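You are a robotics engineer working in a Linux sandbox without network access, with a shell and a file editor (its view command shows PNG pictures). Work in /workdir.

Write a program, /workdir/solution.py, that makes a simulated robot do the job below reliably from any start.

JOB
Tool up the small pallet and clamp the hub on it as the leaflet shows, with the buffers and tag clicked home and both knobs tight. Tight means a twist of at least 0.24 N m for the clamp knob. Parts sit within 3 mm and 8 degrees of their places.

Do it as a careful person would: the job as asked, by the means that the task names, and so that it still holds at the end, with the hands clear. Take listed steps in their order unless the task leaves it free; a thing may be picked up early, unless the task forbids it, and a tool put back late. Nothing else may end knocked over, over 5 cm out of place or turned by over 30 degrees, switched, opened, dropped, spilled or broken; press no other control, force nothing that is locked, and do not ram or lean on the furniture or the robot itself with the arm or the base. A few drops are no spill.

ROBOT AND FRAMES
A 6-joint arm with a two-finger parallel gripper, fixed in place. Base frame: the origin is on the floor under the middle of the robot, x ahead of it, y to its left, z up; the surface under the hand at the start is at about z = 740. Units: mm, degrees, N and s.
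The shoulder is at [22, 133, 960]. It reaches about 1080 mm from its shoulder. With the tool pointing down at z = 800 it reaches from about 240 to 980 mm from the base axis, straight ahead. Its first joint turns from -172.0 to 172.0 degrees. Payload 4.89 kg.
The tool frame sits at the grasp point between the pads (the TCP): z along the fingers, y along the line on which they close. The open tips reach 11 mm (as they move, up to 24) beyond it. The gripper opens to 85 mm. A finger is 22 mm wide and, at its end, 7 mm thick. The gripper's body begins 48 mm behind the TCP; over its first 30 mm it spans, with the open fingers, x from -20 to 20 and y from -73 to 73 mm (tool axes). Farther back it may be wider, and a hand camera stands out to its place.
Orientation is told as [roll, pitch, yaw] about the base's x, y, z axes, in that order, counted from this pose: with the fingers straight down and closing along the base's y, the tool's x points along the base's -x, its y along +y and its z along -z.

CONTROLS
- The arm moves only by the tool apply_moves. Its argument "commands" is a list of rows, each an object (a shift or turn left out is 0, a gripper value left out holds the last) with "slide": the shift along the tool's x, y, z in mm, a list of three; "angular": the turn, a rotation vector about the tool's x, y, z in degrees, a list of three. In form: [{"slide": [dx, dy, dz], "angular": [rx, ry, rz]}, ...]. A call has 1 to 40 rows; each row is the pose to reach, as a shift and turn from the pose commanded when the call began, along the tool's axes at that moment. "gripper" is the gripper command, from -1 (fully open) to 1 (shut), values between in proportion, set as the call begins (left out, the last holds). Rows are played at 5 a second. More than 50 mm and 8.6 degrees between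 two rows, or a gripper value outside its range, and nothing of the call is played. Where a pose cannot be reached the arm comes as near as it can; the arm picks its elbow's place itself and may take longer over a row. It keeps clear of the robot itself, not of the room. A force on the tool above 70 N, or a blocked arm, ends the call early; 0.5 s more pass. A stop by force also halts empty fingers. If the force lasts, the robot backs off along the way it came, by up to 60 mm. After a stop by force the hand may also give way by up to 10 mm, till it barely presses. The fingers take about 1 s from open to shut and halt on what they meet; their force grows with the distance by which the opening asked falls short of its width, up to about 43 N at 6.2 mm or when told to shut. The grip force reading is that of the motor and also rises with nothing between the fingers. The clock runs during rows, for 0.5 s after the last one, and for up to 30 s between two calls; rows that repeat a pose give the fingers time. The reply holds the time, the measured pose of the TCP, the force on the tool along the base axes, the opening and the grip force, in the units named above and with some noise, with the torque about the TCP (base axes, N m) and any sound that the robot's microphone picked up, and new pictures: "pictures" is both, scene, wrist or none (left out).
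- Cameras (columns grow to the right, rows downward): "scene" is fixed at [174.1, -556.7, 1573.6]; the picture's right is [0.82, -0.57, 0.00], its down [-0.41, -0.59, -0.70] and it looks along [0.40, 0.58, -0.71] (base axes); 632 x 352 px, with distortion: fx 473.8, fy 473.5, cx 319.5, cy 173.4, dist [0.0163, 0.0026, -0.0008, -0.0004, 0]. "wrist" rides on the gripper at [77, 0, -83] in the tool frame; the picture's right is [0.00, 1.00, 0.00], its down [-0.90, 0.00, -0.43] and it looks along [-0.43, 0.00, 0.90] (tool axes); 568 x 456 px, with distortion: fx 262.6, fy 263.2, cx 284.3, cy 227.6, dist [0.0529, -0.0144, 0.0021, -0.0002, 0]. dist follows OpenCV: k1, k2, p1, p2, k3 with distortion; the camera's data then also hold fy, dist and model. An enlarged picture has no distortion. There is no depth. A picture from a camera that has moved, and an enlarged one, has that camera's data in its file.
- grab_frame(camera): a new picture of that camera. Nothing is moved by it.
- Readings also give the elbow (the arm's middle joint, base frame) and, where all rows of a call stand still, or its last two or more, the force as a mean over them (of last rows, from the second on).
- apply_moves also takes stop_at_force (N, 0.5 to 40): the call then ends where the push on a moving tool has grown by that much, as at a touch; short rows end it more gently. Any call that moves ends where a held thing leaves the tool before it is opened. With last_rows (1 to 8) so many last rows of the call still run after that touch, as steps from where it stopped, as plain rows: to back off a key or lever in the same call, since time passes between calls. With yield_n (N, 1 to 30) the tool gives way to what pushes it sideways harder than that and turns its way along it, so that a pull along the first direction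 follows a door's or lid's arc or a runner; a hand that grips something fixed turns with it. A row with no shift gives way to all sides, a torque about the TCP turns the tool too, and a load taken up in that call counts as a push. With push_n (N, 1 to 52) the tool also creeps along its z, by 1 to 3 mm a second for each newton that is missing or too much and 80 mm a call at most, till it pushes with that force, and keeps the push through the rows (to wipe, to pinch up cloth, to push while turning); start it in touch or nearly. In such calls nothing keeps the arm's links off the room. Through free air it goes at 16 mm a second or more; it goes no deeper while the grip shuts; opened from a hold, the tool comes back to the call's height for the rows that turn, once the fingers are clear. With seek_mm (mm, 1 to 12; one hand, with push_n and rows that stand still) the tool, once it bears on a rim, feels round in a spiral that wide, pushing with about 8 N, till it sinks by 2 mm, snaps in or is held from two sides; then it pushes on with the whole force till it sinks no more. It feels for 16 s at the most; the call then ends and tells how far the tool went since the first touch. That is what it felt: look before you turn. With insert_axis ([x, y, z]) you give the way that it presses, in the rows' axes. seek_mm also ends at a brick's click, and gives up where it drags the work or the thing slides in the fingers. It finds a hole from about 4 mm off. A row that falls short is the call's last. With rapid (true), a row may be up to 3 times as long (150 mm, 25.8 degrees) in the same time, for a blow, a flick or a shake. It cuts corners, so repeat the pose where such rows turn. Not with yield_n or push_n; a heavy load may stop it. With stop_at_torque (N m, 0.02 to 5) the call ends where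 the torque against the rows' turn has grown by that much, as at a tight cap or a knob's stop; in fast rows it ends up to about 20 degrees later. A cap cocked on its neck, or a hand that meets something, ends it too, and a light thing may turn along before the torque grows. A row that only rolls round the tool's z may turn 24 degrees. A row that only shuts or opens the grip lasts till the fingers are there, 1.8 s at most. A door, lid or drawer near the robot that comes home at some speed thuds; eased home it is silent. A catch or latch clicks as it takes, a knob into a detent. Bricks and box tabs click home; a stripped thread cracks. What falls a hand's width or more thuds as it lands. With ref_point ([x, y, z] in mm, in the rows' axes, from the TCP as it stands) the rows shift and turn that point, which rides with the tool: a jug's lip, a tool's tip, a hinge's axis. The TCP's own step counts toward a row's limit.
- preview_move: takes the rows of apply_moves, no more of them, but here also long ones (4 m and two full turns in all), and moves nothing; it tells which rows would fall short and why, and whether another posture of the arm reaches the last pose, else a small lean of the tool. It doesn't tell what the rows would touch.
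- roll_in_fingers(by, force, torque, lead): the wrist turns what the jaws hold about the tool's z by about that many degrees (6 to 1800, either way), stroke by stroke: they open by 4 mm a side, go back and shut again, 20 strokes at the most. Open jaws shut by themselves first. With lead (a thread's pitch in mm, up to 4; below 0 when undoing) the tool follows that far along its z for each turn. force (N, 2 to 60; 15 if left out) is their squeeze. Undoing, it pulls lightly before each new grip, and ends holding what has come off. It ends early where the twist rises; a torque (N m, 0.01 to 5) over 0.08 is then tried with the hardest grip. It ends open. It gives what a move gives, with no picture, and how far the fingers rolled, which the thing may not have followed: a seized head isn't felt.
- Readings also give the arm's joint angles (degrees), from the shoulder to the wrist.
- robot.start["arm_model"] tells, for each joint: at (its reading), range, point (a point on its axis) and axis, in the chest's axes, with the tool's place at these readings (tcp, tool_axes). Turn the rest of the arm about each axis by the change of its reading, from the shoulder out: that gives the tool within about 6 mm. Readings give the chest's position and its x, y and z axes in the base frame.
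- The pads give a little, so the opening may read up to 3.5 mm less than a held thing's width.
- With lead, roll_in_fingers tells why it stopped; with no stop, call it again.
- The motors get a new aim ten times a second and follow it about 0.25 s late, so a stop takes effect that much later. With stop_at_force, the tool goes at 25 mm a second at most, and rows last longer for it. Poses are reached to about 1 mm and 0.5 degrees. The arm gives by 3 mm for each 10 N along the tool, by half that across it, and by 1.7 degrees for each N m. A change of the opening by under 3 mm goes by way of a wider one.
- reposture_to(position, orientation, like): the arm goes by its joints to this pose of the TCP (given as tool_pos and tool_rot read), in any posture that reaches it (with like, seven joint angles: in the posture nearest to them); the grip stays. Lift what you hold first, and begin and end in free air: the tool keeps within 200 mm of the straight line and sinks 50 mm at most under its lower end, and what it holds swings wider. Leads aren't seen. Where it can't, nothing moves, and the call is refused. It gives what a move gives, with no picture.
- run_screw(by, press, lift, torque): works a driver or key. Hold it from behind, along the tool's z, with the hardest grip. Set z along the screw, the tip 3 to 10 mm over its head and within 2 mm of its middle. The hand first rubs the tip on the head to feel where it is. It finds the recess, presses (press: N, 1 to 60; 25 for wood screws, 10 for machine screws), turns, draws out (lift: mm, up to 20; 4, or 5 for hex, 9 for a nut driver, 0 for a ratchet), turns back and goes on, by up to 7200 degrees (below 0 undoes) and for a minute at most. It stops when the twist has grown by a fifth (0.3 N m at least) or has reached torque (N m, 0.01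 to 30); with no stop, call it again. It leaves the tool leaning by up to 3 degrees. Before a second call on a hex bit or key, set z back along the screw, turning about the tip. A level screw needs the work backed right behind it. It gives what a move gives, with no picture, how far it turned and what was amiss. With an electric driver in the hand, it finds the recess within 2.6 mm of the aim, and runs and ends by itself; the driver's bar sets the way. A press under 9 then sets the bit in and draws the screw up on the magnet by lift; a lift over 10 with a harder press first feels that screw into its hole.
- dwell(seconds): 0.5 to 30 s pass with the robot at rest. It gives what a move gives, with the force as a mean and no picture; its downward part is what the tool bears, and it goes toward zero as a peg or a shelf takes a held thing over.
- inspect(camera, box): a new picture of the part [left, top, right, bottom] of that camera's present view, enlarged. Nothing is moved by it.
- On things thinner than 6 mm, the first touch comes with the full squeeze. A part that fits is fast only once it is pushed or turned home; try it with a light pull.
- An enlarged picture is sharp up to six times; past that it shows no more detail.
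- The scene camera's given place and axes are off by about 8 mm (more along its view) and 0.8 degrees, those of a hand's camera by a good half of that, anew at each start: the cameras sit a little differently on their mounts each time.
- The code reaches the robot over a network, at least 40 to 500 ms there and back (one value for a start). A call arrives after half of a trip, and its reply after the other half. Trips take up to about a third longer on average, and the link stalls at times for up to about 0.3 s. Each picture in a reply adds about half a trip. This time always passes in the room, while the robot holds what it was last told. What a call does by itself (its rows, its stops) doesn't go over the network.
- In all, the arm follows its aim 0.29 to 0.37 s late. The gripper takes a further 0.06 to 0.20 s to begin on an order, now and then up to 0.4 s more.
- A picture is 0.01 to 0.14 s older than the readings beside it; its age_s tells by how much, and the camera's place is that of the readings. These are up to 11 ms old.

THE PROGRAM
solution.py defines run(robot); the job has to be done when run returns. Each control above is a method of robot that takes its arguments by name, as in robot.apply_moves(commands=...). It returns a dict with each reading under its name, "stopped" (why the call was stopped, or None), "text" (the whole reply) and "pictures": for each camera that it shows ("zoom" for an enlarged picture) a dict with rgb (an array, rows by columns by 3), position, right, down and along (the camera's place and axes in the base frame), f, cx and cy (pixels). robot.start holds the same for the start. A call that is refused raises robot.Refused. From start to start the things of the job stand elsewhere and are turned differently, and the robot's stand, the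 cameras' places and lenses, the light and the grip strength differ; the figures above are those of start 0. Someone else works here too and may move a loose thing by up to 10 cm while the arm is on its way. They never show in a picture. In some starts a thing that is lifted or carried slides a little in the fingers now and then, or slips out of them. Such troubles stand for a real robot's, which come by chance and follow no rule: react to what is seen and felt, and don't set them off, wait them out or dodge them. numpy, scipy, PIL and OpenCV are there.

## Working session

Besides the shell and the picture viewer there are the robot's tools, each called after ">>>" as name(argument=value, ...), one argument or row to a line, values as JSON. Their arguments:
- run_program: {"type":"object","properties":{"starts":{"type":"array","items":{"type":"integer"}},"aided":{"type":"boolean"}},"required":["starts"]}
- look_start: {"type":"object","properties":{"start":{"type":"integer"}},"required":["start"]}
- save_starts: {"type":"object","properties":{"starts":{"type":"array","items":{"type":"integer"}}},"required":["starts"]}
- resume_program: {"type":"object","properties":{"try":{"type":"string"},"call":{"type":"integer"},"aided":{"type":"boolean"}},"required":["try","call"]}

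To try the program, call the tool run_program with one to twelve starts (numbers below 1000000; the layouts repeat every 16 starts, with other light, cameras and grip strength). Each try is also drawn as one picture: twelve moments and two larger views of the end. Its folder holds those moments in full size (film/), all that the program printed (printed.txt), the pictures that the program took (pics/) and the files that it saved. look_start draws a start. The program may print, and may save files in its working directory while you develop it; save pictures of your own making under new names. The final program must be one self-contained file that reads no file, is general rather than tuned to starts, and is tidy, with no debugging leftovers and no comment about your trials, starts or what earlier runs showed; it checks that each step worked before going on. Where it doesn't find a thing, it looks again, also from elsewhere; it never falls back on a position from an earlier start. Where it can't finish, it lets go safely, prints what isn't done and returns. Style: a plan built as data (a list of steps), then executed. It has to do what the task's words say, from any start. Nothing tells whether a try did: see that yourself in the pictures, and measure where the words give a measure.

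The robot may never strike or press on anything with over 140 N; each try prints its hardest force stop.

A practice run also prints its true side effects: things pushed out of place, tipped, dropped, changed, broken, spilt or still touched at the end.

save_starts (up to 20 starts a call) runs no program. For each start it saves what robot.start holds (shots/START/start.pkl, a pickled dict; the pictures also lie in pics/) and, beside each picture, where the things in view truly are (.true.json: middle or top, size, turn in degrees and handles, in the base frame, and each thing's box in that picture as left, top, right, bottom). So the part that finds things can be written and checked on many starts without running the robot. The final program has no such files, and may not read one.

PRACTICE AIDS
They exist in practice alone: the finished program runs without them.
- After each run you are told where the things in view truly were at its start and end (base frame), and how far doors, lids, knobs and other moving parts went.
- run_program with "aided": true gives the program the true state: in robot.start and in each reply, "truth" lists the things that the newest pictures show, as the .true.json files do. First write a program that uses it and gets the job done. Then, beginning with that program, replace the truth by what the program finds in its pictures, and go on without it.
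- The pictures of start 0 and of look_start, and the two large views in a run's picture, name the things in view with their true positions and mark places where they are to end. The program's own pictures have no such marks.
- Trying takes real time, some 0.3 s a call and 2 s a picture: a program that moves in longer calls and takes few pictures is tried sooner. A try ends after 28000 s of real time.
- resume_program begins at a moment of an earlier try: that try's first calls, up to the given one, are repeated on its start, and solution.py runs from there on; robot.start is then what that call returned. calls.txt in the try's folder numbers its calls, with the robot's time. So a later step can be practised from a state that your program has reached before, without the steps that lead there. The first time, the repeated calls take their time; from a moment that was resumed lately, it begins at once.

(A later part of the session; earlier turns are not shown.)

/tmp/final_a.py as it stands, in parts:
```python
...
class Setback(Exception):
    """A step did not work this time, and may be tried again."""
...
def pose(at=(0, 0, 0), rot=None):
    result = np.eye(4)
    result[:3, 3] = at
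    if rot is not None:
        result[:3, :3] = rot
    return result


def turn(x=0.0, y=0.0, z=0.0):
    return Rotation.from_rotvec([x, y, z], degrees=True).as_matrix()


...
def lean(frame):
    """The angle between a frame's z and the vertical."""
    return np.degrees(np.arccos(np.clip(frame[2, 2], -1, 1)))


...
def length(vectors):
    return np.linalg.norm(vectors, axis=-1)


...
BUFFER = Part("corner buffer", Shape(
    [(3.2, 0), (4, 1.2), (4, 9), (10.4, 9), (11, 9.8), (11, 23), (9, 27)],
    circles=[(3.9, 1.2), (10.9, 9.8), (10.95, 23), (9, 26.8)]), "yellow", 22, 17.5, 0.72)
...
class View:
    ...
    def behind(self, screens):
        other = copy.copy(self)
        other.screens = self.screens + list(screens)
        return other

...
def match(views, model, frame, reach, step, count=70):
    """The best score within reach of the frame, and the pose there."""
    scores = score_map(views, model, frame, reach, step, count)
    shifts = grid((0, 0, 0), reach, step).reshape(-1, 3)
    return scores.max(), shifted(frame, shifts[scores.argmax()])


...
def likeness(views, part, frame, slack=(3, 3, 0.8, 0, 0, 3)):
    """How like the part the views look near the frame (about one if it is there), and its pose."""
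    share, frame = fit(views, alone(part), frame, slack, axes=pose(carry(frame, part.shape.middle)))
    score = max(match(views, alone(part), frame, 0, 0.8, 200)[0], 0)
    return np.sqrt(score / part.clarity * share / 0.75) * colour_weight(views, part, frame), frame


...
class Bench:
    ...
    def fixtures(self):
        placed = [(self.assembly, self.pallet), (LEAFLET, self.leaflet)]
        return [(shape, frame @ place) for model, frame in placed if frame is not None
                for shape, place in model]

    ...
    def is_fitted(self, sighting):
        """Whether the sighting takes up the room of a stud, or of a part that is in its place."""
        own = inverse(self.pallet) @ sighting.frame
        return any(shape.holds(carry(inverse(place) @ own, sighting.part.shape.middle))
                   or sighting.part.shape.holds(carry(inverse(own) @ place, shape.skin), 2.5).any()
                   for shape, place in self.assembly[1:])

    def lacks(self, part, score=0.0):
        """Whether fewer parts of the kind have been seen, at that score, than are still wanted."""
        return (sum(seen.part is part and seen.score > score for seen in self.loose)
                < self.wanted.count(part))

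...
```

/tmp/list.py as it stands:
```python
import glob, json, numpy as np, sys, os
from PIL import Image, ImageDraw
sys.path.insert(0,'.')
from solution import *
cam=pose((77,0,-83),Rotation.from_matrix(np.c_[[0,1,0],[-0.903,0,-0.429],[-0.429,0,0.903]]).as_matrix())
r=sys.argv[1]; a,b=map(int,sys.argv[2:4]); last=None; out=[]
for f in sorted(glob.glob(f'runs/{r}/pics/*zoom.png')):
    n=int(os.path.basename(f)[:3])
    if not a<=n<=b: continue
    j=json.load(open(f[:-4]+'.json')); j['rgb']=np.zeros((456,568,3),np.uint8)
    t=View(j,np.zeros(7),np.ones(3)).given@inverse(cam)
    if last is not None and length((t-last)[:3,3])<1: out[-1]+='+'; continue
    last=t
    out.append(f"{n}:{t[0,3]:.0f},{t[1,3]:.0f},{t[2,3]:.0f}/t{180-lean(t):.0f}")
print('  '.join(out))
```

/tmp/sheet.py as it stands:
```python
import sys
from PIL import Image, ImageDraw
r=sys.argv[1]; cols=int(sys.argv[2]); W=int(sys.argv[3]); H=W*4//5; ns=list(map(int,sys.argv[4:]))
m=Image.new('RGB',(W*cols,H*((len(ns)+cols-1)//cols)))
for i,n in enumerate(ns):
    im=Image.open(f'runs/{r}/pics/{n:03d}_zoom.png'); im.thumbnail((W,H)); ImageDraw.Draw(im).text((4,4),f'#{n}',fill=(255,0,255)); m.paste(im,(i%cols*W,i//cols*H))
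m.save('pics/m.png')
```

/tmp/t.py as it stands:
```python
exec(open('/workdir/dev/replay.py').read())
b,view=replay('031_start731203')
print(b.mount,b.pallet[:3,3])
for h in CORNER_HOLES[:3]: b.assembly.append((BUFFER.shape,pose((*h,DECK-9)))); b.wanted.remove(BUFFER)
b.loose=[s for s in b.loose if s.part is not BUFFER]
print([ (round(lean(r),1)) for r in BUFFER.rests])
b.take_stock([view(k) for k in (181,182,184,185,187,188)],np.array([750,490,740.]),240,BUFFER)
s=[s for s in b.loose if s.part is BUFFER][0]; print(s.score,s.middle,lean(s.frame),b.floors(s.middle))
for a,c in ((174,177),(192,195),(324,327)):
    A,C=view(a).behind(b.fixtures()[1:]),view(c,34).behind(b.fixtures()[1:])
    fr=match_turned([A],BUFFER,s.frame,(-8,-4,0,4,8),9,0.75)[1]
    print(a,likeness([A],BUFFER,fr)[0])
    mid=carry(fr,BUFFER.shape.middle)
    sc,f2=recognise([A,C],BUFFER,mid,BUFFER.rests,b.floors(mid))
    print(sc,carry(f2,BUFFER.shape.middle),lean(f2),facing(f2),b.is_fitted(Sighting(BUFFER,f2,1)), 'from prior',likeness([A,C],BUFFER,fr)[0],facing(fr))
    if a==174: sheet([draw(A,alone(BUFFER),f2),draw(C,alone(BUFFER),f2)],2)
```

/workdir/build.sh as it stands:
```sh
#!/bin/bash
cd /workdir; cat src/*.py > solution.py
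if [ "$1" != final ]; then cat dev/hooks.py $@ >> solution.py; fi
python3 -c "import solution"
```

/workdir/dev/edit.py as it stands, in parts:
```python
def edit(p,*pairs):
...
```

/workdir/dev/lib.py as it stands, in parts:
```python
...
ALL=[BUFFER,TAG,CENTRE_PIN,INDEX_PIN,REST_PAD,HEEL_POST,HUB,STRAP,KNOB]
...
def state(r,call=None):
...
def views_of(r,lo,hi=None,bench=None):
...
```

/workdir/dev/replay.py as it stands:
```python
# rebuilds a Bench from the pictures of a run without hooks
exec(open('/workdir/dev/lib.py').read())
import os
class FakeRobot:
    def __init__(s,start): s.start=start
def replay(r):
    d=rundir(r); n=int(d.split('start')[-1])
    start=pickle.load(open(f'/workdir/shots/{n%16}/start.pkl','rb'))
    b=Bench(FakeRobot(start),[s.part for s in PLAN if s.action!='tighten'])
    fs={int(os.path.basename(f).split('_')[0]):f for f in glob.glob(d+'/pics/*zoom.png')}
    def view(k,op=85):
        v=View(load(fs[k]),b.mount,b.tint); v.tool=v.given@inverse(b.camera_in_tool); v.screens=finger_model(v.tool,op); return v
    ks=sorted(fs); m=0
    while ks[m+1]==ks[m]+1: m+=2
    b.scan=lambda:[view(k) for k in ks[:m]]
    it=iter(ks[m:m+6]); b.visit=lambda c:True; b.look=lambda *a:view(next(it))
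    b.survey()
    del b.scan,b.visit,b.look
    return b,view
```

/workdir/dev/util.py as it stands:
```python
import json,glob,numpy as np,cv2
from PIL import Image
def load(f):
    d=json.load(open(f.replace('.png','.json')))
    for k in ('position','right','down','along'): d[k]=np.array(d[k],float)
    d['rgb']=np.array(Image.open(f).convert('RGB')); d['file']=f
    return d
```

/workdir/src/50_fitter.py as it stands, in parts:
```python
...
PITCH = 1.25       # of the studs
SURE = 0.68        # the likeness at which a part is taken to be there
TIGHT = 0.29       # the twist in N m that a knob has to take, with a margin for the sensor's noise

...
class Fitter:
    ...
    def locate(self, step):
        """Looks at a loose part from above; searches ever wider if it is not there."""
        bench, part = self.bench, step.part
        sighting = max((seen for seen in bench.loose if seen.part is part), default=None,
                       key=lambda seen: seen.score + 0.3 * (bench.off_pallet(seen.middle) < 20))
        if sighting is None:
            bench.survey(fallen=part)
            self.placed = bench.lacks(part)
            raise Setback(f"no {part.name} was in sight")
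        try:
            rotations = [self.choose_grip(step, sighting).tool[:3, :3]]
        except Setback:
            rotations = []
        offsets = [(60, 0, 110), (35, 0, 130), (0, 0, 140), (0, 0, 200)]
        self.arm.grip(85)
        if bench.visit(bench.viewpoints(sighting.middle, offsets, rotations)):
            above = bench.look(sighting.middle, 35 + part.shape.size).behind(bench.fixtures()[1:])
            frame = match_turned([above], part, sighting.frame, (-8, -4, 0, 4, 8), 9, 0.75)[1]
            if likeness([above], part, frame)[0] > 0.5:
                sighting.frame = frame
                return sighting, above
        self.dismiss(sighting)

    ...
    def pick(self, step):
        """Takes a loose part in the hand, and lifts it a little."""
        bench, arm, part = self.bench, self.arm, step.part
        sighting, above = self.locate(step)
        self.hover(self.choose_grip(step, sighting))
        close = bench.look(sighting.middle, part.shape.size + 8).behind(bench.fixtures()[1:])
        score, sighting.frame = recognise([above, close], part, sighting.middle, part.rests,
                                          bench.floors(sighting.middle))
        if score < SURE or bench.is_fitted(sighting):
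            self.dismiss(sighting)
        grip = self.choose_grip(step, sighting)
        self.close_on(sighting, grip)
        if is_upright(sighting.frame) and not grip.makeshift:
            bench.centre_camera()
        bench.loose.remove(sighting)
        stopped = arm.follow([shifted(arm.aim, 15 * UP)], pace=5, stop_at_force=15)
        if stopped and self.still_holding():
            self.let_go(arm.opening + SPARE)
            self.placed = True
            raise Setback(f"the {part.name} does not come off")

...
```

```bash
cd /workdir && cat > /tmp/t2.py <<'E'
exec(open('/workdir/dev/lib.py').read())
from multiprocessing import Pool
def job(d):
    r=d.split('/')[-1]; L=open(d+'/printed.txt').read().split('\n'); out=[]; pics=[]; part=None
    for l in L:
        m=re.match(r'== (.*) \(',l)
        if m: part=next(p for p in ALL if p.name==m[1])
        m=re.search(r'#(\d+) pic',l)
        if m: pics.append(int(m[1]))
        m=re.search(r'match pick likeness ([\d.]+) \[(.*)\] lean([\d.]+) yaw([-\d.]+)',l)
        if m:
            try: b=state(r,pics[-1]).bench
            except Exception as e: continue
            A,C=[views_of(r,k,bench=b)[0].behind(b.fixtures()[1:]) for k in pics[-2:]]
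            rest=min(part.rests,key=lambda x:abs(lean(x)-float(m[3])))
            fr=pose(list(map(float,m[2].split())),turn(z=float(m[4]))@rest[:3,:3])
            j,fr=likeness([A,C],part,fr)
            c,fc=likeness([C],part,fr); a,fa=likeness([A],part,fr)
            out.append((r,pics[-1],part.name,float(m[3]),float(m[1]),j,c,a,length((fc-fr)[:3,3])))
    return out
ds=sorted(glob.glob('/workdir/runs/02[1-6]*'))
with Pool(2) as p: R=sum(p.map(job,ds),[])
pickle.dump(R,open('/tmp/R.pkl','wb'))
for p in ALL:
    for up in (True,False):
        X=np.array([x[5:] for x in R if x[2]==p.name and (x[3]<5)==up and x[6]>0.6])
        if len(X): print(p.name,'up' if up else 'lying',len(X),'min',X.min(0),'med',np.median(X,0),'maxshift',X[:,3].max().round(2))
for x in R:
    if min(x[5:7])<0.8: print(x[:5],np.array(x[5:]))
E
python3 /tmp/t2.py; grep -c "pose was not reached" runs/0*/printed.txt | grep -v ":0"; python3 /tmp/list.py 031_start849132 60 430
```

```text
corner buffer up 134 min [0.93 0.89 0.91 0.06] med [1.03 0.94 1.04 0.63] maxshift 0.99
corner buffer lying 6 min [0.84 0.81 0.77 0.09] med [0.96 0.93 0.89 0.2 ] maxshift 0.52
data tag up 32 min [1.1  1.09 1.08 0.01] med [1.14 1.12 1.12 0.33] maxshift 0.99
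centre pin up 36 min [0.9  0.96 0.77 0.03] med [1.04 1.02 0.96 0.31] maxshift 0.6
index pin up 33 min [1.02 0.97 0.89 0.04] med [1.13 1.02 1.01 0.1 ] maxshift 0.27
rest pad up 110 min [0.93 0.82 0.79 0.02] med [1.05 1.03 0.88 0.22] maxshift 0.81
rest pad lying 13 min [0.78 0.84 0.79 0.06] med [0.97 0.95 0.87 0.33] maxshift 0.99
heel post up 64 min [0.9  0.87 0.77 0.03] med [1.06 1.02 0.93 0.23] maxshift 0.75
flanged hub up 42 min [0.8  0.82 0.82 0.04] med [1.11 1.08 1.1  0.17] maxshift 1.25
strap clamp up 70 min [1.04 1.05 1.02 0.03] med [1.13 1.1  1.09 0.25] maxshift 0.73
clamp knob up 68 min [1.03 1.05 0.99 0.09] med [1.11 1.06 1.02 0.47] maxshift 0.88
clamp knob lying 2 min [0.95 0.91 0.87 0.15] med [0.98 0.92 0.94 0.49] maxshift 0.82
('021_start17', 237, 'rest pad', 0.0, 0.48) [0.49 0.01 0.89 0.07]
('022_start21', 81, 'corner buffer', 0.0, 0.7) [0.7  0.27 1.08 0.51]
('023_start31', 294, 'rest pad', 0.0, 0.6) [0.6  0.   0.94 0.03]
('024_start1654', 237, 'rest pad', 0.0, 0.51) [0.51 0.   0.95 0.14]
('025_start1671', 156, 'data tag', 0.0, 0.58) [0.58 0.   1.12 0.1 ]
('026_start32000', 258, 'rest pad', 0.0, 0.47) [0.47 0.   0.86 0.3 ]
('026_start32000', 278, 'rest pad', 90.0, 0.78) [0.78 0.86 0.8  0.13]
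runs/017_start9/printed.txt:1
runs/031_start731203/printed.txt:1
60:706,219,984/t0  62:699,200,925/t0  68:643,164,865/t0  71:584,165,829/t0  75:583,164,779/t0  79:620,371,883/t1  81:643,306,825/t1+  90:649,286,867/t1  94:628,-242,867/t0  98:580,-204,827/t0  101:579,-204,778/t0  105:620,27,882/t1  107:644,93,824/t0+  117:650,112,867/t0  121:804,-241,865/t0  124:754,-213,827/t0  127:754,-212,777/t0  131:841,57,881/t0  133:780,93,823/t0+  142:764,104,866/t0  146:900,-236,866/t0  149:845,-216,828/t0  152:845,-216,777/t0  156:844,329,882/t1  158:780,307,823/t1+  167:761,298,866/t1  170:944,-59,863/t0  173:889,-49,826/t0  177:888,-48,777/t0  180:716,270,882/t0  182:646,256,823/t0+  191:626,252,864/t0  194:642,318,871/t0  197:587,297,829/t0  201:587,297,778/t0  204:746,212,882/t0  206:675,199,824/t0+  215:658,197,872/t0  218:599,583,876/t0  221:558,545,837/t0  225:558,546,787/t0  228:780,211,883/t0  232:648,316,1031/t0+  235:708,166,1032/t0+  239:789,285,1032/t0+  244:774,191,891/t23  247:768,149,831/t23  250:771,169,785/t23  253:527,323,800/t68  261:565,344,872/t0  264:509,317,834/t0  268:509,317,787/t0  271:780,212,883/t0  273:712,200,831/t0+  281:693,197,876/t0  285:897,296,863/t0  288:839,284,828/t0  291:839,285,777/t0  294:816,212,882/t0  296:748,200,824/t0+  305:728,197,864/t0  308:542,492,866/t0  311:491,461,830/t0  314:493,462,777/t0  318:706,300,882/t0  320:694,231,825/t0+  330:690,210,866/t0  334:774,614,886/t13  337:791,621,824/t13  340:801,627,776/t14  343:504,317,801/t13  351:564,342,864/t0  354:510,320,827/t0  357:509,318,777/t0  360:705,99,882/t0  362:693,170,824/t0+  373:691,187,866/t1  376:612,41,873/t0  379:555,49,838/t0  382:555,51,786/t0  385:723,364,882/t1  387:711,295,833/t1+  396:707,274,875/t1  399:628,-28,875/t0  402:575,-8,838/t0  405:577,-9,786/t0  408:724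,35,881/t1  411:711,102,831/t1+  417:709,123,874/t1  420:822,512,898/t3  423:827,513,829/t3  426:827,515,778/t3  429:765,230,922/t3
```

```bash
cd /workdir && python3 /tmp/sheet.py 031_start849132 6 270 225 228 244 411 412 417; grep -B6 -A3 "pose was not reached" runs/017_start9/printed.txt | cut -c1-200; grep -n inspect runs/031_start731203/calls.txt | awk 'NR>=86 && NR<=97' | tr '\n' ';'; ls runs/031_start731203/pics | grep zoom.png | awk 'NR>=86 && NR<=97' | tr '\n' ' '
```

```text
     match examine likeness 0.91 [776.8 418.8 747.4] lean0.0 yaw-1.8
    examine [0. 0. 0.] 0.7
== corner buffer (-106, 68) call 122 t224.7 cpu58
    grasp [290.   0.] r 728
      #123 t226.0 apply 1 {'gripper': -1.0} [756.9, 413.9, 865.8] [-0.2, -0.4, 18.0] F [-0.8, 0.9, -0.2] Mz -0.02 o 84.9  
      #124 t230.6 apply 19 {} [809.5, -87.0, 857.8] [0.1, 0.5, -69.9] F [0.0, -0.5, -0.6] Mz 0.01 o 84.9  
Setback: a move ended early (the pose was not reached).
== corner buffer (-106, 68) call 124 t230.6 cpu58
    grasp [290.   0.] r 728
      #125 t231.6 apply 1 {'gripper': -1.0} [809.4, -86.8, 858.2] [0.1, 0.5, -69.8] F [0.2, -0.4, 0.1] Mz 0.02 o 84.9  
194:194 411.1 s inspect;196:196 415.2 s inspect;197:197 415.4 s inspect;199:199 418.8 s inspect;200:200 419.0 s inspect;202:202 423.3 s inspect;203:203 423.6 s inspect;205:205 427.9 s inspect;206:206 428.2 s inspect;208:208 432.5 s inspect;209:209 432.7 s inspect;211:211 435.8 s inspect;225_zoom.png 227_zoom.png 228_zoom.png 230_zoom.png 231_zoom.png 233_zoom.png 234_zoom.png 236_zoom.png 237_zoom.png 240_zoom.png 241_zoom.png 243_zoom.png 
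```

View /workdir/pics/m.png

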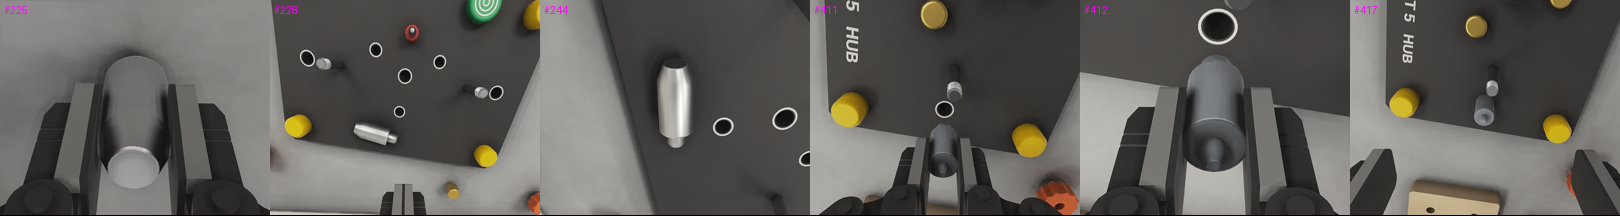

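```bash
cd /workdir && cat dev/edit.py; python3 - <<'E'
exec(open('/workdir/dev/edit.py').read())
edit('50',
('''SURE = 0.68        # the likeness at which a part is taken to be there
''','''LIKELY = 0.5       # the likeness at which a part may be there
SURE = 0.68        # the likeness at which it is taken to be there
'''),
('''            self.placed = bench.lacks(part)
            raise Setback(f"no {part.name} was in sight")
''','''            if bench.lacks(part):
                self.placed, bench.dismissed = True, []
            raise Setback(f"no {part.name} was in sight")
'''),
('''part, frame)[0] > 0.5:''','''part, frame)[0] > LIKELY:'''),
('''        if score < SURE or bench.is_fitted(sighting):
''','''        if (score < LIKELY or likeness([close], part, sighting.frame)[0] < SURE
                or bench.is_fitted(sighting)):
'''))
E
diff -r /tmp/src_a src; cat >> /tmp/t.py <<'E'
    print('close alone',likeness([C],BUFFER,f2)[0])
E
python3 /tmp/t.py | tail -9
```

```text
def edit(p,*pairs):
    import glob
    p=glob.glob('/workdir/src/'+p+'*')[0] if '/' not in p else p
    s=open(p).read()
    for a,b in pairs:
        if isinstance(a,tuple): i=s.index(a[0]); j=s.index(a[1],i) if a[1] else len(s); s=s[:i]+b+s[j:]
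        else: assert a in s,a; s=s.replace(a,b)
    open(p,'w').write(s)
diff -r /tmp/src_a/50_fitter.py src/50_fitter.py
6c6,7
< SURE = 0.68        # the likeness at which a part is taken to be there
---
> LIKELY = 0.5       # the likeness at which a part may be there
> SURE = 0.68        # the likeness at which it is taken to be there
178c179,180
<             self.placed = bench.lacks(part)
---
>             if bench.lacks(part):
>                 self.placed, bench.dismissed = True, []
189c191
<             if likeness([above], part, frame)[0] > 0.5:
---
>             if likeness([above], part, frame)[0] > LIKELY:
209c211,212
<         if score < SURE or bench.is_fitted(sighting):
---
>         if (score < LIKELY or likeness([close], part, sighting.frame)[0] < SURE
>                 or bench.is_fitted(sighting)):
174 0.7269926326568125
0.6810074354171604 [741.46 498.83 751.84] 90.0000000031449 133.48283384415353 False from prior 0.6785427522945185 132.7530975489146
close alone 0.7760793015545066
192 0.7328771368775245
0.6012938727957016 [741.39 498.77 751.13] 90.00000000094987 133.56015159727332 False from prior 0.6036494787902764 132.7530975489146
close alone 0.7826256156735792
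324 0.7910081155292938
0.8255912846092405 [741.32 497.85 751.64] 90.00000000290085 133.37224295076567 False from prior 0.82888219825168 132.7530975489146
close alone 0.7720733466091899
```

```bash
cd /workdir && python3 - <<'E'
exec(open('/workdir/dev/edit.py').read())
edit('50',
('''        if (score < LIKELY or likeness([close], part, sighting.frame)[0] < SURE
                or bench.is_fitted(sighting)):
''','''        scores = score, likeness([close], part, sighting.frame)[0]
        if min(scores) < LIKELY or max(scores) < SURE or bench.is_fitted(sighting):
'''))
E
./build.sh final; awk 'length>100' solution.py; diff /tmp/final_a.py solution.py; cp solution.py /tmp/final_b.py
```

```text
1231c1231,1232
< SURE = 0.68        # the likeness at which a part is taken to be there
---
> LIKELY = 0.5       # the likeness at which a part may be there
> SURE = 0.68        # the likeness at which it is taken to be there
1403c1404,1405
<             self.placed = bench.lacks(part)
---
>             if bench.lacks(part):
>                 self.placed, bench.dismissed = True, []
1414c1416
<             if likeness([above], part, frame)[0] > 0.5:
---
>             if likeness([above], part, frame)[0] > LIKELY:
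1434c1436,1437
<         if score < SURE or bench.is_fitted(sighting):
---
>         scores = score, likeness([close], part, sighting.frame)[0]
>         if min(scores) < LIKELY or max(scores) < SURE or bench.is_fitted(sighting):
```

>>> run_program(
  starts=[731203,640000,415217,93682,268404,771510],
)

```text
start 731203: the program ran to its end; ended at 1279 s after 508 calls; force stops 0; side effects: none; picture: runs/032_start731203/film.png
truly, at the start (base frame, mm): small pallet middle [578.0, 498.0, 773.0], turned -45.0 degrees; rest pad middle [543.0, 717.0, 752.0], turned -59.0 degrees; rest pad middle [370.0, 572.0, 752.0], turned 113.0 degrees; rest pad middle [232.0, 648.0, 752.0], turned -62.0 degrees; centre pin middle [289.0, 857.0, 763.0], turned 150.0 degrees; index pin middle [306.0, 409.0, 758.0], turned -2.0 degrees; heel post middle [756.0, 414.0, 762.0], turned 107.0 degrees; strap clamp middle [427.0, 425.0, 746.0], turned 172.0 degrees; heel post middle [730.0, 174.0, 762.0], turned 138.0 degrees; strap clamp middle [985.0, 310.0, 746.0], turned -39.0 degrees; flanged hub middle [405.0, 851.0, 756.0], turned -44.0 degrees; corner buffer middle [686.0, 558.0, 753.0], turned -92.0 degrees; corner buffer middle [866.0, 152.0, 753.0], turned -50.0 degrees; corner buffer middle [537.0, 186.0, 753.0], turned 48.0 degrees; corner buffer middle [909.0, 413.0, 753.0], turned 51.0 degrees; data tag middle [583.0, 316.0, 750.0], turned 4.0 degrees
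truly, at the end (base frame, mm): small pallet middle [577.0, 497.0, 773.0], turned -45.0 degrees; centre pin middle [577.0, 498.0, 769.0], turned 114.0 degrees; index pin middle [552.0, 473.0, 764.0], turned -7.0 degrees; heel post middle [644.0, 429.0, 768.0], turned 52.0 degrees; strap clamp middle [626.0, 447.0, 789.0], turned -45.0 degrees; heel post middle [508.0, 565.0, 768.0], turned -96.0 degrees; strap clamp middle [526.0, 547.0, 789.0], turned 136.0 degrees; flanged hub middle [577.0, 498.0, 787.0], turned -45.0 degrees; corner buffer middle [454.0, 524.0, 760.0], turned 23.0 degrees; corner buffer middle [700.0, 470.0, 760.0], turned -45.0 degrees; corner buffer middle [603.0, 374.0, 760.0], turned -7.0 degrees; corner buffer middle [550.0, 620.0, 760.0], turned 115.0 degrees; data tag middle [490.0, 490.0, 759.0], turned 19.0 degrees; clamp knob middle [622.0, 452.0, 808.0], turned -79.0 degrees; clamp knob middle [532.0, 543.0, 808.0], turned 90.0 degrees; buffer board middle [771.0, 290.0, 749.0], turned -45.0 degrees
The clamp knob at (-64, 0) took a twist of 0.46 N m.
The clamp knob at (64, 0) took a twist of 0.41 N m.
The pallet is tooled up, and the hub is clamped.

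start 640000: the program ran to its end; ended at 1387 s after 571 calls; force stops 0; side effects: none; picture: runs/032_start640000/film.png
truly, at the start (base frame, mm): small pallet middle [660.0, 50.0, 773.0], turned -90.0 degrees; rest pad middle [542.0, 338.0, 752.0], turned -16.0 degrees; rest pad middle [726.0, 433.0, 752.0], turned -16.0 degrees; rest pad middle [651.0, 212.0, 752.0], turned 65.0 degrees; centre pin middle [462.0, 347.0, 763.0], turned 121.0 degrees; index pin middle [620.0, 480.0, 758.0], turned 41.0 degrees; heel post middle [740.0, -329.0, 762.0], turned 27.0 degrees; strap clamp middle [477.0, 156.0, 746.0], turned -38.0 degrees; heel post middle [705.0, -133.0, 762.0], turned 60.0 degrees; strap clamp middle [635.0, -116.0, 746.0], turned 7.0 degrees; flanged hub middle [781.0, 346.0, 756.0], turned -86.0 degrees; corner buffer middle [542.0, -95.0, 753.0], turned 65.0 degrees; corner buffer middle [815.0, -317.0, 753.0], turned -98.0 degrees; corner buffer middle [507.0, -180.0, 753.0], turned -40.0 degrees; corner buffer middle [814.0, -248.0, 753.0], turned -20.0 degrees; data tag middle [464.0, -74.0, 750.0], turned -127.0 degrees
truly, at the end (base frame, mm): small pallet middle [659.0, 51.0, 773.0], turned -90.0 degrees; rest pad middle [641.0, 20.0, 758.0], turned 17.0 degrees; centre pin middle [660.0, 51.0, 769.0], turned 88.0 degrees; index pin middle [625.0, 51.0, 764.0], turned 1.0 degrees; heel post middle [659.0, -45.0, 768.0], turned 6.0 degrees; strap clamp middle [660.0, -19.0, 789.0], turned -90.0 degrees; heel post middle [660.0, 147.0, 768.0], turned 160.0 degrees; strap clamp middle [660.0, 122.0, 789.0], turned 90.0 degrees; flanged hub middle [660.0, 51.0, 787.0], turned -90.0 degrees; corner buffer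 middle [727.0, -55.0, 760.0], turned 79.0 degrees; corner buffer middle [728.0, 157.0, 760.0], turned -29.0 degrees; corner buffer middle [591.0, -55.0, 760.0], turned -111.0 degrees; corner buffer middle [592.0, 157.0, 760.0], turned 29.0 degrees; data tag middle [594.0, 107.0, 759.0], turned -98.0 degrees; clamp knob middle [659.0, -13.0, 808.0], turned 58.0 degrees; clamp knob middle [660.0, 115.0, 808.0], turned -76.0 degrees
Setback: a move ended early (stopped in row 23: the held thing left the tool; the commanded pose is now the measured one).
Setback: a move ended early (stopped in row 10: the held thing left the tool; the commanded pose is now the measured one).
The clamp knob at (-64, 0) took a twist of 0.45 N m.
The clamp knob at (64, 0) took a twist of 0.41 N m.
The pallet is tooled up, and the hub is clamped.

start 415217: the program ran to its end; ended at 1292 s after 532 calls; force stops 0; side effects: none; picture: runs/032_start415217/film.png
truly, at the start (base frame, mm): small pallet middle [665.0, 149.0, 773.0], turned -87.0 degrees; rest pad middle [526.0, 219.0, 752.0], turned 92.0 degrees; rest pad middle [551.0, 527.0, 752.0], turned 24.0 degrees; rest pad middle [637.0, 306.0, 752.0], turned -122.0 degrees; centre pin middle [826.0, 536.0, 763.0], turned -83.0 degrees; index pin middle [663.0, 570.0, 758.0], turned 149.0 degrees; heel post middle [532.0, 88.0, 762.0], turned -58.0 degrees; strap clamp middle [422.0, 427.0, 746.0], turned -16.0 degrees; heel post middle [792.0, -243.0, 762.0], turned 93.0 degrees; strap clamp middle [465.0, -137.0, 746.0], turned -151.0 degrees; flanged hub middle [766.0, 398.0, 756.0], turned -87.0 degrees; corner buffer middle [633.0, -323.0, 753.0], turned -101.0 degrees; corner buffer middle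 [505.0, 31.0, 753.0], turned 19.0 degrees; corner buffer middle [565.0, -221.0, 753.0], turned 87.0 degrees; corner buffer middle [812.0, -126.0, 753.0], turned -118.0 degrees; data tag middle [746.0, -31.0, 750.0], turned -22.0 degrees
truly, at the end (base frame, mm): small pallet middle [665.0, 149.0, 773.0], turned -87.0 degrees; centre pin middle [666.0, 149.0, 769.0], turned -117.0 degrees; index pin middle [631.0, 147.0, 764.0], turned 122.0 degrees; heel post middle [660.0, 244.0, 768.0], turned 35.0 degrees; strap clamp middle [668.0, 78.0, 789.0], turned -86.0 degrees; heel post middle [670.0, 53.0, 768.0], turned 46.0 degrees; strap clamp middle [662.0, 219.0, 789.0], turned 94.0 degrees; flanged hub middle [665.0, 149.0, 787.0], turned -87.0 degrees; corner buffer middle [603.0, 39.0, 760.0], turned -158.0 degrees; corner buffer middle [591.0, 251.0, 760.0], turned -173.0 degrees; corner buffer middle [739.0, 47.0, 760.0], turned 89.0 degrees; corner buffer middle [727.0, 258.0, 760.0], turned -35.0 degrees; data tag middle [596.0, 201.0, 759.0], turned 1.0 degrees; clamp knob middle [662.0, 213.0, 808.0], turned 52.0 degrees; clamp knob middle [669.0, 85.0, 808.0], turned -6.0 degrees; buffer board middle [650.0, -140.0, 749.0], turned -90.0 degrees
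Setback: the corner buffer was not where it had been seen.
The clamp knob at (-64, 0) took a twist of 0.49 N m.
The clamp knob at (64, 0) took a twist of 0.44 N m.
The pallet is tooled up, and the hub is clamped.

start 93682: the program ran to its end; ended at 1466 s after 523 calls; force stops 0; side effects: none; picture: runs/032_start93682/film.png
truly, at the start (base frame, mm): small pallet middle [478.0, 186.0, 773.0], turned 171.0 degrees; rest pad middle [559.0, 358.0, 752.0], turned 101.0 degrees; rest pad middle [481.0, 326.0, 752.0], turned 134.0 degrees; rest pad middle [785.0, 299.0, 752.0], turned 11.0 degrees; centre pin middle [544.0, 614.0, 763.0], turned -44.0 degrees; index pin middle [648.0, 654.0, 758.0], turned -110.0 degrees; heel post middle [766.0, 206.0, 762.0], turned -16.0 degrees; strap clamp middle [503.0, 531.0, 746.0], turned -51.0 degrees; heel post middle [481.0, 15.0, 762.0], turned 174.0 degrees; strap clamp middle [683.0, 245.0, 746.0], turned 14.0 degrees; flanged hub middle [781.0, 536.0, 756.0], turned -91.0 degrees; corner buffer middle [763.0, 158.0, 753.0], turned 83.0 degrees; corner buffer middle [571.0, -52.0, 753.0], turned -81.0 degrees; corner buffer middle [600.0, -196.0, 753.0], turned 50.0 degrees; corner buffer middle [768.0, 60.0, 753.0], turned -3.0 degrees; data tag middle [704.0, 73.0, 750.0], turned -92.0 degrees
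truly, at the end (base frame, mm): small pallet middle [475.0, 186.0, 773.0], turned 171.0 degrees; rest pad middle [469.0, 151.0, 758.0], turned 66.0 degrees; centre pin middle [476.0, 187.0, 769.0], turned -32.0 degrees; index pin middle [481.0, 221.0, 764.0], turned -137.0 degrees; heel post middle [570.0, 172.0, 768.0], turned -24.0 degrees; strap clamp middle [406.0, 197.0, 789.0], turned 171.0 degrees; heel post middle [380.0, 202.0, 768.0], turned -43.0 degrees; strap clamp middle [546.0, 176.0, 789.0], turned -9.0 degrees; flanged hub middle [476.0, 187.0, 787.0], turned -99.0 degrees; corner buffer middle [570.0, 103.0, 760.0], turned 25.0 degrees; corner buffer middle [381.0, 270.0, 760.0], turned 70.0 degrees; corner buffer middle [360.0, 135.0, 760.0], turned -60.0 degrees; corner buffer middle [591.0, 237.0, 760.0], turned 18.0 degrees; data tag middle [541.0, 243.0, 759.0], turned -41.0 degrees; clamp knob middle [539.0, 176.0, 808.0], turned -80.0 degrees; clamp knob middle [412.0, 196.0, 808.0], turned -105.0 degrees
Setback: a move ended early (stopped in row 10: the held thing left the tool; the commanded pose is now the measured one).
The clamp knob at (-64, 0) took a twist of 0.48 N m.
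The clamp knob at (64, 0) took a twist of 0.44 N m.
The pallet is tooled up, and the hub is clamped.

start 268404: the program ran to its end; ended at 1178 s after 481 calls; force stops 0; side effects: none; picture: runs/032_start268404/film.png
truly, at the start (base frame, mm): small pallet middle [559.0, 252.0, 773.0], turned -80.0 degrees; rest pad middle [547.0, 636.0, 752.0], turned 120.0 degrees; rest pad middle [638.0, 438.0, 752.0], turned -11.0 degrees; rest pad middle [535.0, 580.0, 752.0], turned -170.0 degrees; centre pin middle [686.0, 669.0, 763.0], turned -42.0 degrees; index pin middle [707.0, 279.0, 758.0], turned -110.0 degrees; heel post middle [708.0, 224.0, 762.0], turned 36.0 degrees; strap clamp middle [534.0, 470.0, 746.0], turned -15.0 degrees; heel post middle [811.0, -77.0, 762.0], turned 12.0 degrees; strap clamp middle [524.0, -105.0, 746.0], turned 12.0 degrees; flanged hub middle [764.0, 585.0, 756.0], turned -89.0 degrees; corner buffer middle [809.0, -27.0, 753.0], turned -6.0 degrees; corner buffer middle [774.0, 74.0, 753.0], turned -35.0 degrees; corner buffer middle [710.0, 143.0, 753.0], turned 101.0 degrees; corner buffer middle [462.0, 68.0, 753.0], turned -98.0 degrees; data tag middle [608.0, -192.0, 750.0], turned -151.0 degrees
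truly, at the end (base frame, mm): small pallet middle [557.0, 252.0, 773.0], turned -80.0 degrees; rest pad middle [544.0, 218.0, 758.0], turned 179.0 degrees; centre pin middle [557.0, 252.0, 769.0], turned -72.0 degrees; index pin middle [522.0, 246.0, 764.0], turned -110.0 degrees; heel post middle [573.0, 157.0, 768.0], turned -44.0 degrees; strap clamp middle [544.0, 322.0, 789.0], turned 101.0 degrees; strap clamp middle [569.0, 183.0, 789.0], turned -81.0 degrees; flanged hub middle [557.0, 253.0, 787.0], turned -80.0 degrees; corner buffer middle [508.0, 136.0, 760.0], turned -76.0 degrees; corner buffer middle [606.0, 368.0, 760.0], turned 15.0 degrees; corner buffer middle [642.0, 159.0, 760.0], turned 81.0 degrees; corner buffer middle [472.0, 345.0, 760.0], turned 22.0 degrees; data tag middle [482.0, 296.0, 759.0], turned 48.0 degrees; clamp knob middle [568.0, 189.0, 808.0], turned 11.0 degrees; clamp knob middle [546.0, 315.0, 808.0], turned 176.0 degrees; buffer board middle [650.0, -40.0, 749.0], turned -90.0 degrees
The clamp knob at (-64, 0) took a twist of 0.34 N m.
The clamp knob at (64, 0) took a twist of 0.42 N m.
The pallet is tooled up, and the hub is clamped.

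start 771510: the program ran to its end; ended at 1279 s after 513 calls; force stops 0; side effects: none; picture: runs/032_start771510/film.png
truly, at the start (base frame, mm): small pallet middle [656.0, 210.0, 773.0], turned -3.0 degrees; rest pad middle [502.0, 339.0, 752.0], turned -139.0 degrees; rest pad middle [832.0, 310.0, 752.0], turned 0.0 degrees; rest pad middle [746.0, 384.0, 752.0], turned 175.0 degrees; centre pin middle [919.0, 448.0, 763.0], turned -27.0 degrees; index pin middle [601.0, 381.0, 758.0], turned -166.0 degrees; heel post middle [520.0, -59.0, 762.0], turned 13.0 degrees; strap clamp middle [833.0, 627.0, 746.0], turned -152.0 degrees; heel post middle [745.0, -206.0, 762.0], turned -95.0 degrees; strap clamp middle [487.0, 49.0, 746.0], turned 44.0 degrees; flanged hub middle [825.0, 495.0, 756.0], turned -99.0 degrees; corner buffer middle [829.0, -17.0, 753.0], turned 32.0 degrees; corner buffer middle [645.0, -200.0, 753.0], turned 88.0 degrees; corner buffer middle [826.0, 158.0, 753.0], turned -156.0 degrees; corner buffer middle [563.0, -39.0, 753.0], turned -119.0 degrees; data tag middle [604.0, 36.0, 750.0], turned -142.0 degrees
truly, at the end (base frame, mm): small pallet middle [656.0, 211.0, 773.0], turned -3.0 degrees; rest pad middle [658.0, 246.0, 758.0], turned -123.0 degrees; centre pin middle [656.0, 210.0, 769.0], turned -123.0 degrees; index pin middle [654.0, 176.0, 764.0], turned 171.0 degrees; heel post middle [752.0, 205.0, 768.0], turned 40.0 degrees; strap clamp middle [586.0, 215.0, 789.0], turned 177.0 degrees; heel post middle [560.0, 216.0, 768.0], turned 102.0 degrees; strap clamp middle [727.0, 207.0, 789.0], turned -3.0 degrees; flanged hub middle [656.0, 211.0, 787.0], turned -93.0 degrees;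 corner buffer middle [554.0, 284.0, 760.0], turned 109.0 degrees; corner buffer middle [765.0, 272.0, 760.0], turned 155.0 degrees; corner buffer middle [546.0, 149.0, 760.0], turned 71.0 degrees; corner buffer middle [758.0, 137.0, 760.0], turned -122.0 degrees; data tag middle [596.0, 148.0, 759.0], turned 114.0 degrees; clamp knob middle [720.0, 207.0, 808.0], turned -95.0 degrees; clamp knob middle [592.0, 214.0, 808.0], turned 5.0 degrees
The clamp knob at (-64, 0) took a twist of 0.47 N m.
The clamp knob at (64, 0) took a twist of 0.44 N m.
The pallet is tooled up, and the hub is clamped.
```

>>> run_program(
  starts=[500005,160807,880008,224009,712010],
)

```text
start 500005: the program ran to its end; ended at 1615 s after 647 calls; force stops 0; side effects: none; picture: runs/033_start500005/film.png
truly, at the start (base frame, mm): small pallet middle [710.0, 300.0, 773.0], turned -90.0 degrees; rest pad middle [479.0, 332.0, 752.0], turned 178.0 degrees; rest pad middle [554.0, 280.0, 752.0], turned -71.0 degrees; rest pad middle [651.0, 476.0, 752.0], turned -130.0 degrees; centre pin middle [803.0, 487.0, 763.0], turned 77.0 degrees; index pin middle [489.0, 297.0, 758.0], turned -21.0 degrees; heel post middle [506.0, 80.0, 762.0], turned -146.0 degrees; strap clamp middle [448.0, 532.0, 746.0], turned -72.0 degrees; heel post middle [930.0, 63.0, 762.0], turned -61.0 degrees; strap clamp middle [500.0, 167.0, 746.0], turned -41.0 degrees; flanged hub middle [835.0, 706.0, 756.0], turned -83.0 degrees; corner buffer middle [720.0, -161.0, 753.0], turned -152.0 degrees; corner buffer middle [559.0, 347.0, 753.0], turned 4.0 degrees; corner buffer middle [516.0, -31.0, 753.0], turned -177.0 degrees; corner buffer middle [833.0, 244.0, 753.0],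 turned -60.0 degrees; data tag middle [765.0, 131.0, 750.0], turned -142.0 degrees
truly, at the end (base frame, mm): small pallet middle [708.0, 301.0, 773.0], turned -90.0 degrees; rest pad middle [690.0, 270.0, 758.0], turned -61.0 degrees; centre pin middle [709.0, 301.0, 769.0], turned 67.0 degrees; index pin middle [674.0, 302.0, 764.0], turned -81.0 degrees; heel post middle [708.0, 205.0, 768.0], turned 144.0 degrees; strap clamp middle [709.0, 371.0, 789.0], turned 91.0 degrees; heel post middle [709.0, 397.0, 768.0], turned -65.0 degrees; strap clamp middle [708.0, 230.0, 789.0], turned -91.0 degrees; flanged hub middle [709.0, 301.0, 787.0], turned 0.0 degrees; corner buffer middle [777.0, 407.0, 760.0], turned -103.0 degrees; corner buffer middle [776.0, 195.0, 760.0], turned -76.0 degrees; corner buffer middle [640.0, 195.0, 760.0], turned 83.0 degrees; corner buffer middle [641.0, 407.0, 760.0], turned 19.0 degrees; data tag middle [643.0, 357.0, 759.0], turned -123.0 degrees; clamp knob middle [709.0, 365.0, 808.0], turned -109.0 degrees; clamp knob middle [708.0, 237.0, 808.0], turned 4.0 degrees
Setback: a move ended early (stopped in row 10: the held thing left the tool; the commanded pose is now the measured one).
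Setback: a move ended early (stopped in row 12: the held thing left the tool; the commanded pose is now the measured one).
Setback: a move ended early (stopped in row 8: the held thing left the tool; the commanded pose is now the measured one).
The clamp knob at (-64, 0) took a twist of 0.42 N m.
The clamp knob at (64, 0) took a twist of 0.41 N m.
The pallet is tooled up, and the hub is clamped.

start 160807: the program ran to its end; ended at 1308 s after 545 calls; force stops 0; side effects: none; picture: runs/033_start160807/film.png
truly, at the start (base frame, mm): small pallet middle [640.0, 304.0, 773.0], turned -12.0 degrees; rest pad middle [825.0, 452.0, 752.0], turned -147.0 degrees; rest pad middle [821.0, 509.0, 752.0], turned 6.0 degrees; rest pad middle [779.0, 737.0, 752.0], turned 114.0 degrees; centre pin middle [517.0, 454.0, 763.0], turned -4.0 degrees; index pin middle [617.0, 632.0, 758.0], turned -86.0 degrees; heel post middle [537.0, -106.0, 762.0], turned -41.0 degrees; strap clamp middle [592.0, 484.0, 746.0], turned -15.0 degrees; heel post middle [722.0, 159.0, 762.0], turned 30.0 degrees; strap clamp middle [593.0, 105.0, 746.0], turned 152.0 degrees; flanged hub middle [830.0, 610.0, 756.0], turned -90.0 degrees; corner buffer middle [791.0, 146.0, 753.0], turned -98.0 degrees; corner buffer middle [868.0, -33.0, 753.0], turned 134.0 degrees; corner buffer middle [826.0, 205.0, 753.0], turned -78.0 degrees; corner buffer middle [578.0, -84.0, 753.0], turned -177.0 degrees; data tag middle [792.0, -142.0, 750.0], turned 118.0 degrees
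truly, at the end (base frame, mm): small pallet middle [639.0, 303.0, 773.0], turned -12.0 degrees; centre pin middle [639.0, 303.0, 769.0], turned 14.0 degrees; index pin middle [631.0, 268.0, 764.0], turned -138.0 degrees; heel post middle [733.0, 283.0, 768.0], turned -13.0 degrees; strap clamp middle [709.0, 289.0, 789.0], turned -11.0 degrees; heel post middle [544.0, 322.0, 768.0], turned -172.0 degrees; strap clamp middle [569.0, 317.0, 789.0], turned 169.0 degrees; flanged hub middle [639.0, 303.0, 787.0], turned 78.0 degrees; corner buffer middle [729.0, 215.0, 760.0], turned -120.0 degrees; corner buffer middle [521.0, 258.0, 760.0], turned -48.0 degrees; corner buffer middle [756.0, 348.0, 760.0], turned -70.0 degrees; corner buffer middle [549.0, 391.0, 760.0], turned -104.0 degrees; data tag middle [570.0, 249.0, 759.0], turned 17.0 degrees; clamp knob middle [701.0, 290.0, 808.0], turned 140.0 degrees; clamp knob middle [576.0, 316.0, 808.0], turned 152.0 degrees; buffer board middle [700.0, 10.0, 749.0], turned -90.0 degrees
Setback: the corner buffer was not where it had been seen.
The clamp knob at (-64, 0) took a twist of 0.42 N m.
The clamp knob at (64, 0) took a twist of 0.42 N m.
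The pallet is tooled up, and the hub is clamped.

start 880008: the program ran to its end; ended at 1366 s after 471 calls; force stops 0; side effects: none; picture: runs/033_start880008/film.png
truly, at the start (base frame, mm): small pallet middle [661.0, 147.0, 773.0], turned 91.0 degrees; rest pad middle [571.0, 456.0, 752.0], turned 110.0 degrees; rest pad middle [802.0, 274.0, 752.0], turned -154.0 degrees; rest pad middle [741.0, 358.0, 752.0], turned 48.0 degrees; centre pin middle [749.0, 548.0, 763.0], turned -104.0 degrees; index pin middle [543.0, 297.0, 758.0], turned 87.0 degrees; heel post middle [842.0, -95.0, 762.0], turned -43.0 degrees; strap clamp middle [484.0, 242.0, 746.0], turned -6.0 degrees; heel post middle [490.0, -41.0, 762.0], turned 138.0 degrees; strap clamp middle [608.0, -19.0, 746.0], turned 1.0 degrees; flanged hub middle [789.0, 433.0, 756.0], turned -90.0 degrees; corner buffer middle [658.0, -275.0, 753.0], turned 111.0 degrees; corner buffer middle [529.0, 58.0, 753.0], turned -179.0 degrees; corner buffer middle [503.0, -85.0, 753.0], turned -4.0 degrees; corner buffer middle [728.0, -316.0, 753.0], turned 43.0 degrees; data tag middle [785.0, 38.0, 750.0], turned 43.0 degrees
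truly, at the end (base frame, mm): small pallet middle [660.0, 146.0, 773.0], turned 91.0 degrees; rest pad middle [624.0, 146.0, 758.0], turned -163.0 degrees; centre pin middle [660.0, 146.0, 769.0], turned -133.0 degrees; index pin middle [695.0, 147.0, 764.0], turned 67.0 degrees; heel post middle [661.0, 50.0, 768.0], turned -112.0 degrees; strap clamp middle [658.0, 217.0, 789.0], turned 91.0 degrees; heel post middle [658.0, 243.0, 768.0], turned -121.0 degrees; strap clamp middle [661.0, 75.0, 789.0], turned -88.0 degrees; flanged hub middle [661.0, 146.0, 787.0], turned -88.0 degrees; corner buffer middle [590.0, 251.0, 760.0], turned -108.0 degrees; corner buffer middle [726.0, 253.0, 760.0], turned -157.0 degrees; corner buffer middle [730.0, 41.0, 760.0], turned 17.0 degrees; corner buffer middle [594.0, 39.0, 760.0], turned -16.0 degrees; data tag middle [727.0, 91.0, 759.0], turned 35.0 degrees; clamp knob middle [661.0, 82.0, 808.0], turned 170.0 degrees; clamp knob middle [659.0, 210.0, 808.0], turned 0.0 degrees
The clamp knob at (-64, 0) took a twist of 0.41 N m.
The clamp knob at (64, 0) took a twist of 0.41 N m.
The pallet is tooled up, and the hub is clamped.

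start 224009: the program ran to its end; ended at 1318 s after 562 calls; force stops 0; side effects: none; picture: runs/033_start224009/film.png
truly, at the start (base frame, mm): small pallet middle [670.0, 355.0, 773.0], turned -2.0 degrees; rest pad middle [616.0, 712.0, 752.0], turned 51.0 degrees; rest pad middle [617.0, 519.0, 752.0], turned 22.0 degrees; rest pad middle [839.0, 495.0, 752.0], turned -159.0 degrees; centre pin middle [817.0, 714.0, 763.0], turned -64.0 degrees; index pin middle [758.0, 482.0, 758.0], turned 161.0 degrees; heel post middle [802.0, 150.0, 762.0], turned -56.0 degrees; strap clamp middle [809.0, 638.0, 746.0], turned 168.0 degrees; heel post middle [700.0, 214.0, 762.0], turned 9.0 degrees; strap clamp middle [623.0, 205.0, 746.0], turned -13.0 degrees; flanged hub middle [646.0, 807.0, 756.0], turned -106.0 degrees; corner buffer middle [507.0, 123.0, 753.0], turned -57.0 degrees; corner buffer middle [787.0, -30.0, 753.0], turned -105.0 degrees; corner buffer middle [488.0, 258.0, 753.0], turned 175.0 degrees; corner buffer middle [657.0, -48.0, 753.0], turned 96.0 degrees; data tag middle [743.0, 217.0, 750.0], turned -142.0 degrees
truly, at the end (base frame, mm): small pallet middle [670.0, 356.0, 773.0], turned -2.0 degrees; rest pad middle [671.0, 392.0, 758.0], turned 28.0 degrees; rest pad middle [638.0, 340.0, 758.0], turned -172.0 degrees; centre pin middle [670.0, 357.0, 769.0], turned 122.0 degrees; index pin middle [668.0, 322.0, 764.0], turned 143.0 degrees; heel post middle [766.0, 353.0, 768.0], turned -48.0 degrees; strap clamp middle [741.0, 354.0, 789.0], turned -2.0 degrees; heel post middle [575.0, 361.0, 768.0], turned 167.0 degrees; strap clamp middle [600.0, 360.0, 789.0], turned 177.0 degrees; flanged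 hub middle [670.0, 357.0, 787.0], turned -2.0 degrees; corner buffer middle [779.0, 420.0, 760.0], turned -39.0 degrees; corner buffer middle [567.0, 429.0, 760.0], turned 73.0 degrees; corner buffer middle [773.0, 284.0, 760.0], turned 153.0 degrees; corner buffer middle [561.0, 293.0, 760.0], turned 24.0 degrees; data tag middle [611.0, 293.0, 759.0], turned 96.0 degrees; clamp knob middle [734.0, 354.0, 808.0], turned -123.0 degrees
Setback: a move ended early (stopped in row 1: the held thing left the tool; the commanded pose is now the measured one).
The clamp knob at (-64, 0) took a twist of 0.41 N m.
The clamp knob at (64, 0) took a twist of 0.41 N m.
The pallet is tooled up, and the hub is clamped.

start 712010: the program ran to its end; ended at 1256 s after 481 calls; force stops 0; side effects: none; picture: runs/033_start712010/film.png
truly, at the start (base frame, mm): small pallet middle [660.0, 200.0, 773.0], turned -90.0 degrees; rest pad middle [780.0, 354.0, 752.0], turned -83.0 degrees; rest pad middle [498.0, 659.0, 752.0], turned 106.0 degrees; rest pad middle [573.0, 449.0, 752.0], turned 144.0 degrees; centre pin middle [595.0, 363.0, 763.0], turned -15.0 degrees; index pin middle [573.0, 561.0, 758.0], turned 110.0 degrees; heel post middle [658.0, -211.0, 762.0], turned -60.0 degrees; strap clamp middle [487.0, 301.0, 746.0], turned -104.0 degrees; heel post middle [742.0, -210.0, 762.0], turned -156.0 degrees; strap clamp middle [637.0, 26.0, 746.0], turned -9.0 degrees; flanged hub middle [786.0, 506.0, 756.0], turned -86.0 degrees; corner buffer middle [788.0, -186.0, 753.0], turned -93.0 degrees; corner buffer middle [758.0, 19.0, 753.0], turned 108.0 degrees; corner buffer middle [562.0, -78.0, 753.0], turned -147.0 degrees; corner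 buffer middle [521.0, 106.0, 753.0], turned -117.0 degrees; data tag middle [468.0, 30.0, 750.0], turned -133.0 degrees
truly, at the end (base frame, mm): small pallet middle [658.0, 200.0, 773.0], turned -90.0 degrees; rest pad middle [640.0, 168.0, 758.0], turned 64.0 degrees; centre pin middle [659.0, 200.0, 769.0], turned -25.0 degrees; index pin middle [624.0, 199.0, 764.0], turned 110.0 degrees; heel post middle [658.0, 104.0, 768.0], turned -110.0 degrees; strap clamp middle [659.0, 129.0, 789.0], turned -90.0 degrees; heel post middle [658.0, 296.0, 768.0], turned -45.0 degrees; strap clamp middle [658.0, 271.0, 789.0], turned 91.0 degrees; flanged hub middle [659.0, 200.0, 787.0], turned -89.0 degrees; corner buffer middle [590.0, 306.0, 760.0], turned 17.0 degrees; corner buffer middle [726.0, 306.0, 760.0], turned 139.0 degrees; corner buffer middle [591.0, 94.0, 760.0], turned 144.0 degrees; corner buffer middle [727.0, 94.0, 760.0], turned -138.0 degrees; data tag middle [592.0, 256.0, 759.0], turned -104.0 degrees; clamp knob middle [658.0, 264.0, 808.0], turned -80.0 degrees; clamp knob middle [659.0, 136.0, 808.0], turned -151.0 degrees
The clamp knob at (-64, 0) took a twist of 0.44 N m.
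The clamp knob at (64, 0) took a twist of 0.41 N m.
The pallet is tooled up, and the hub is clamped.
```

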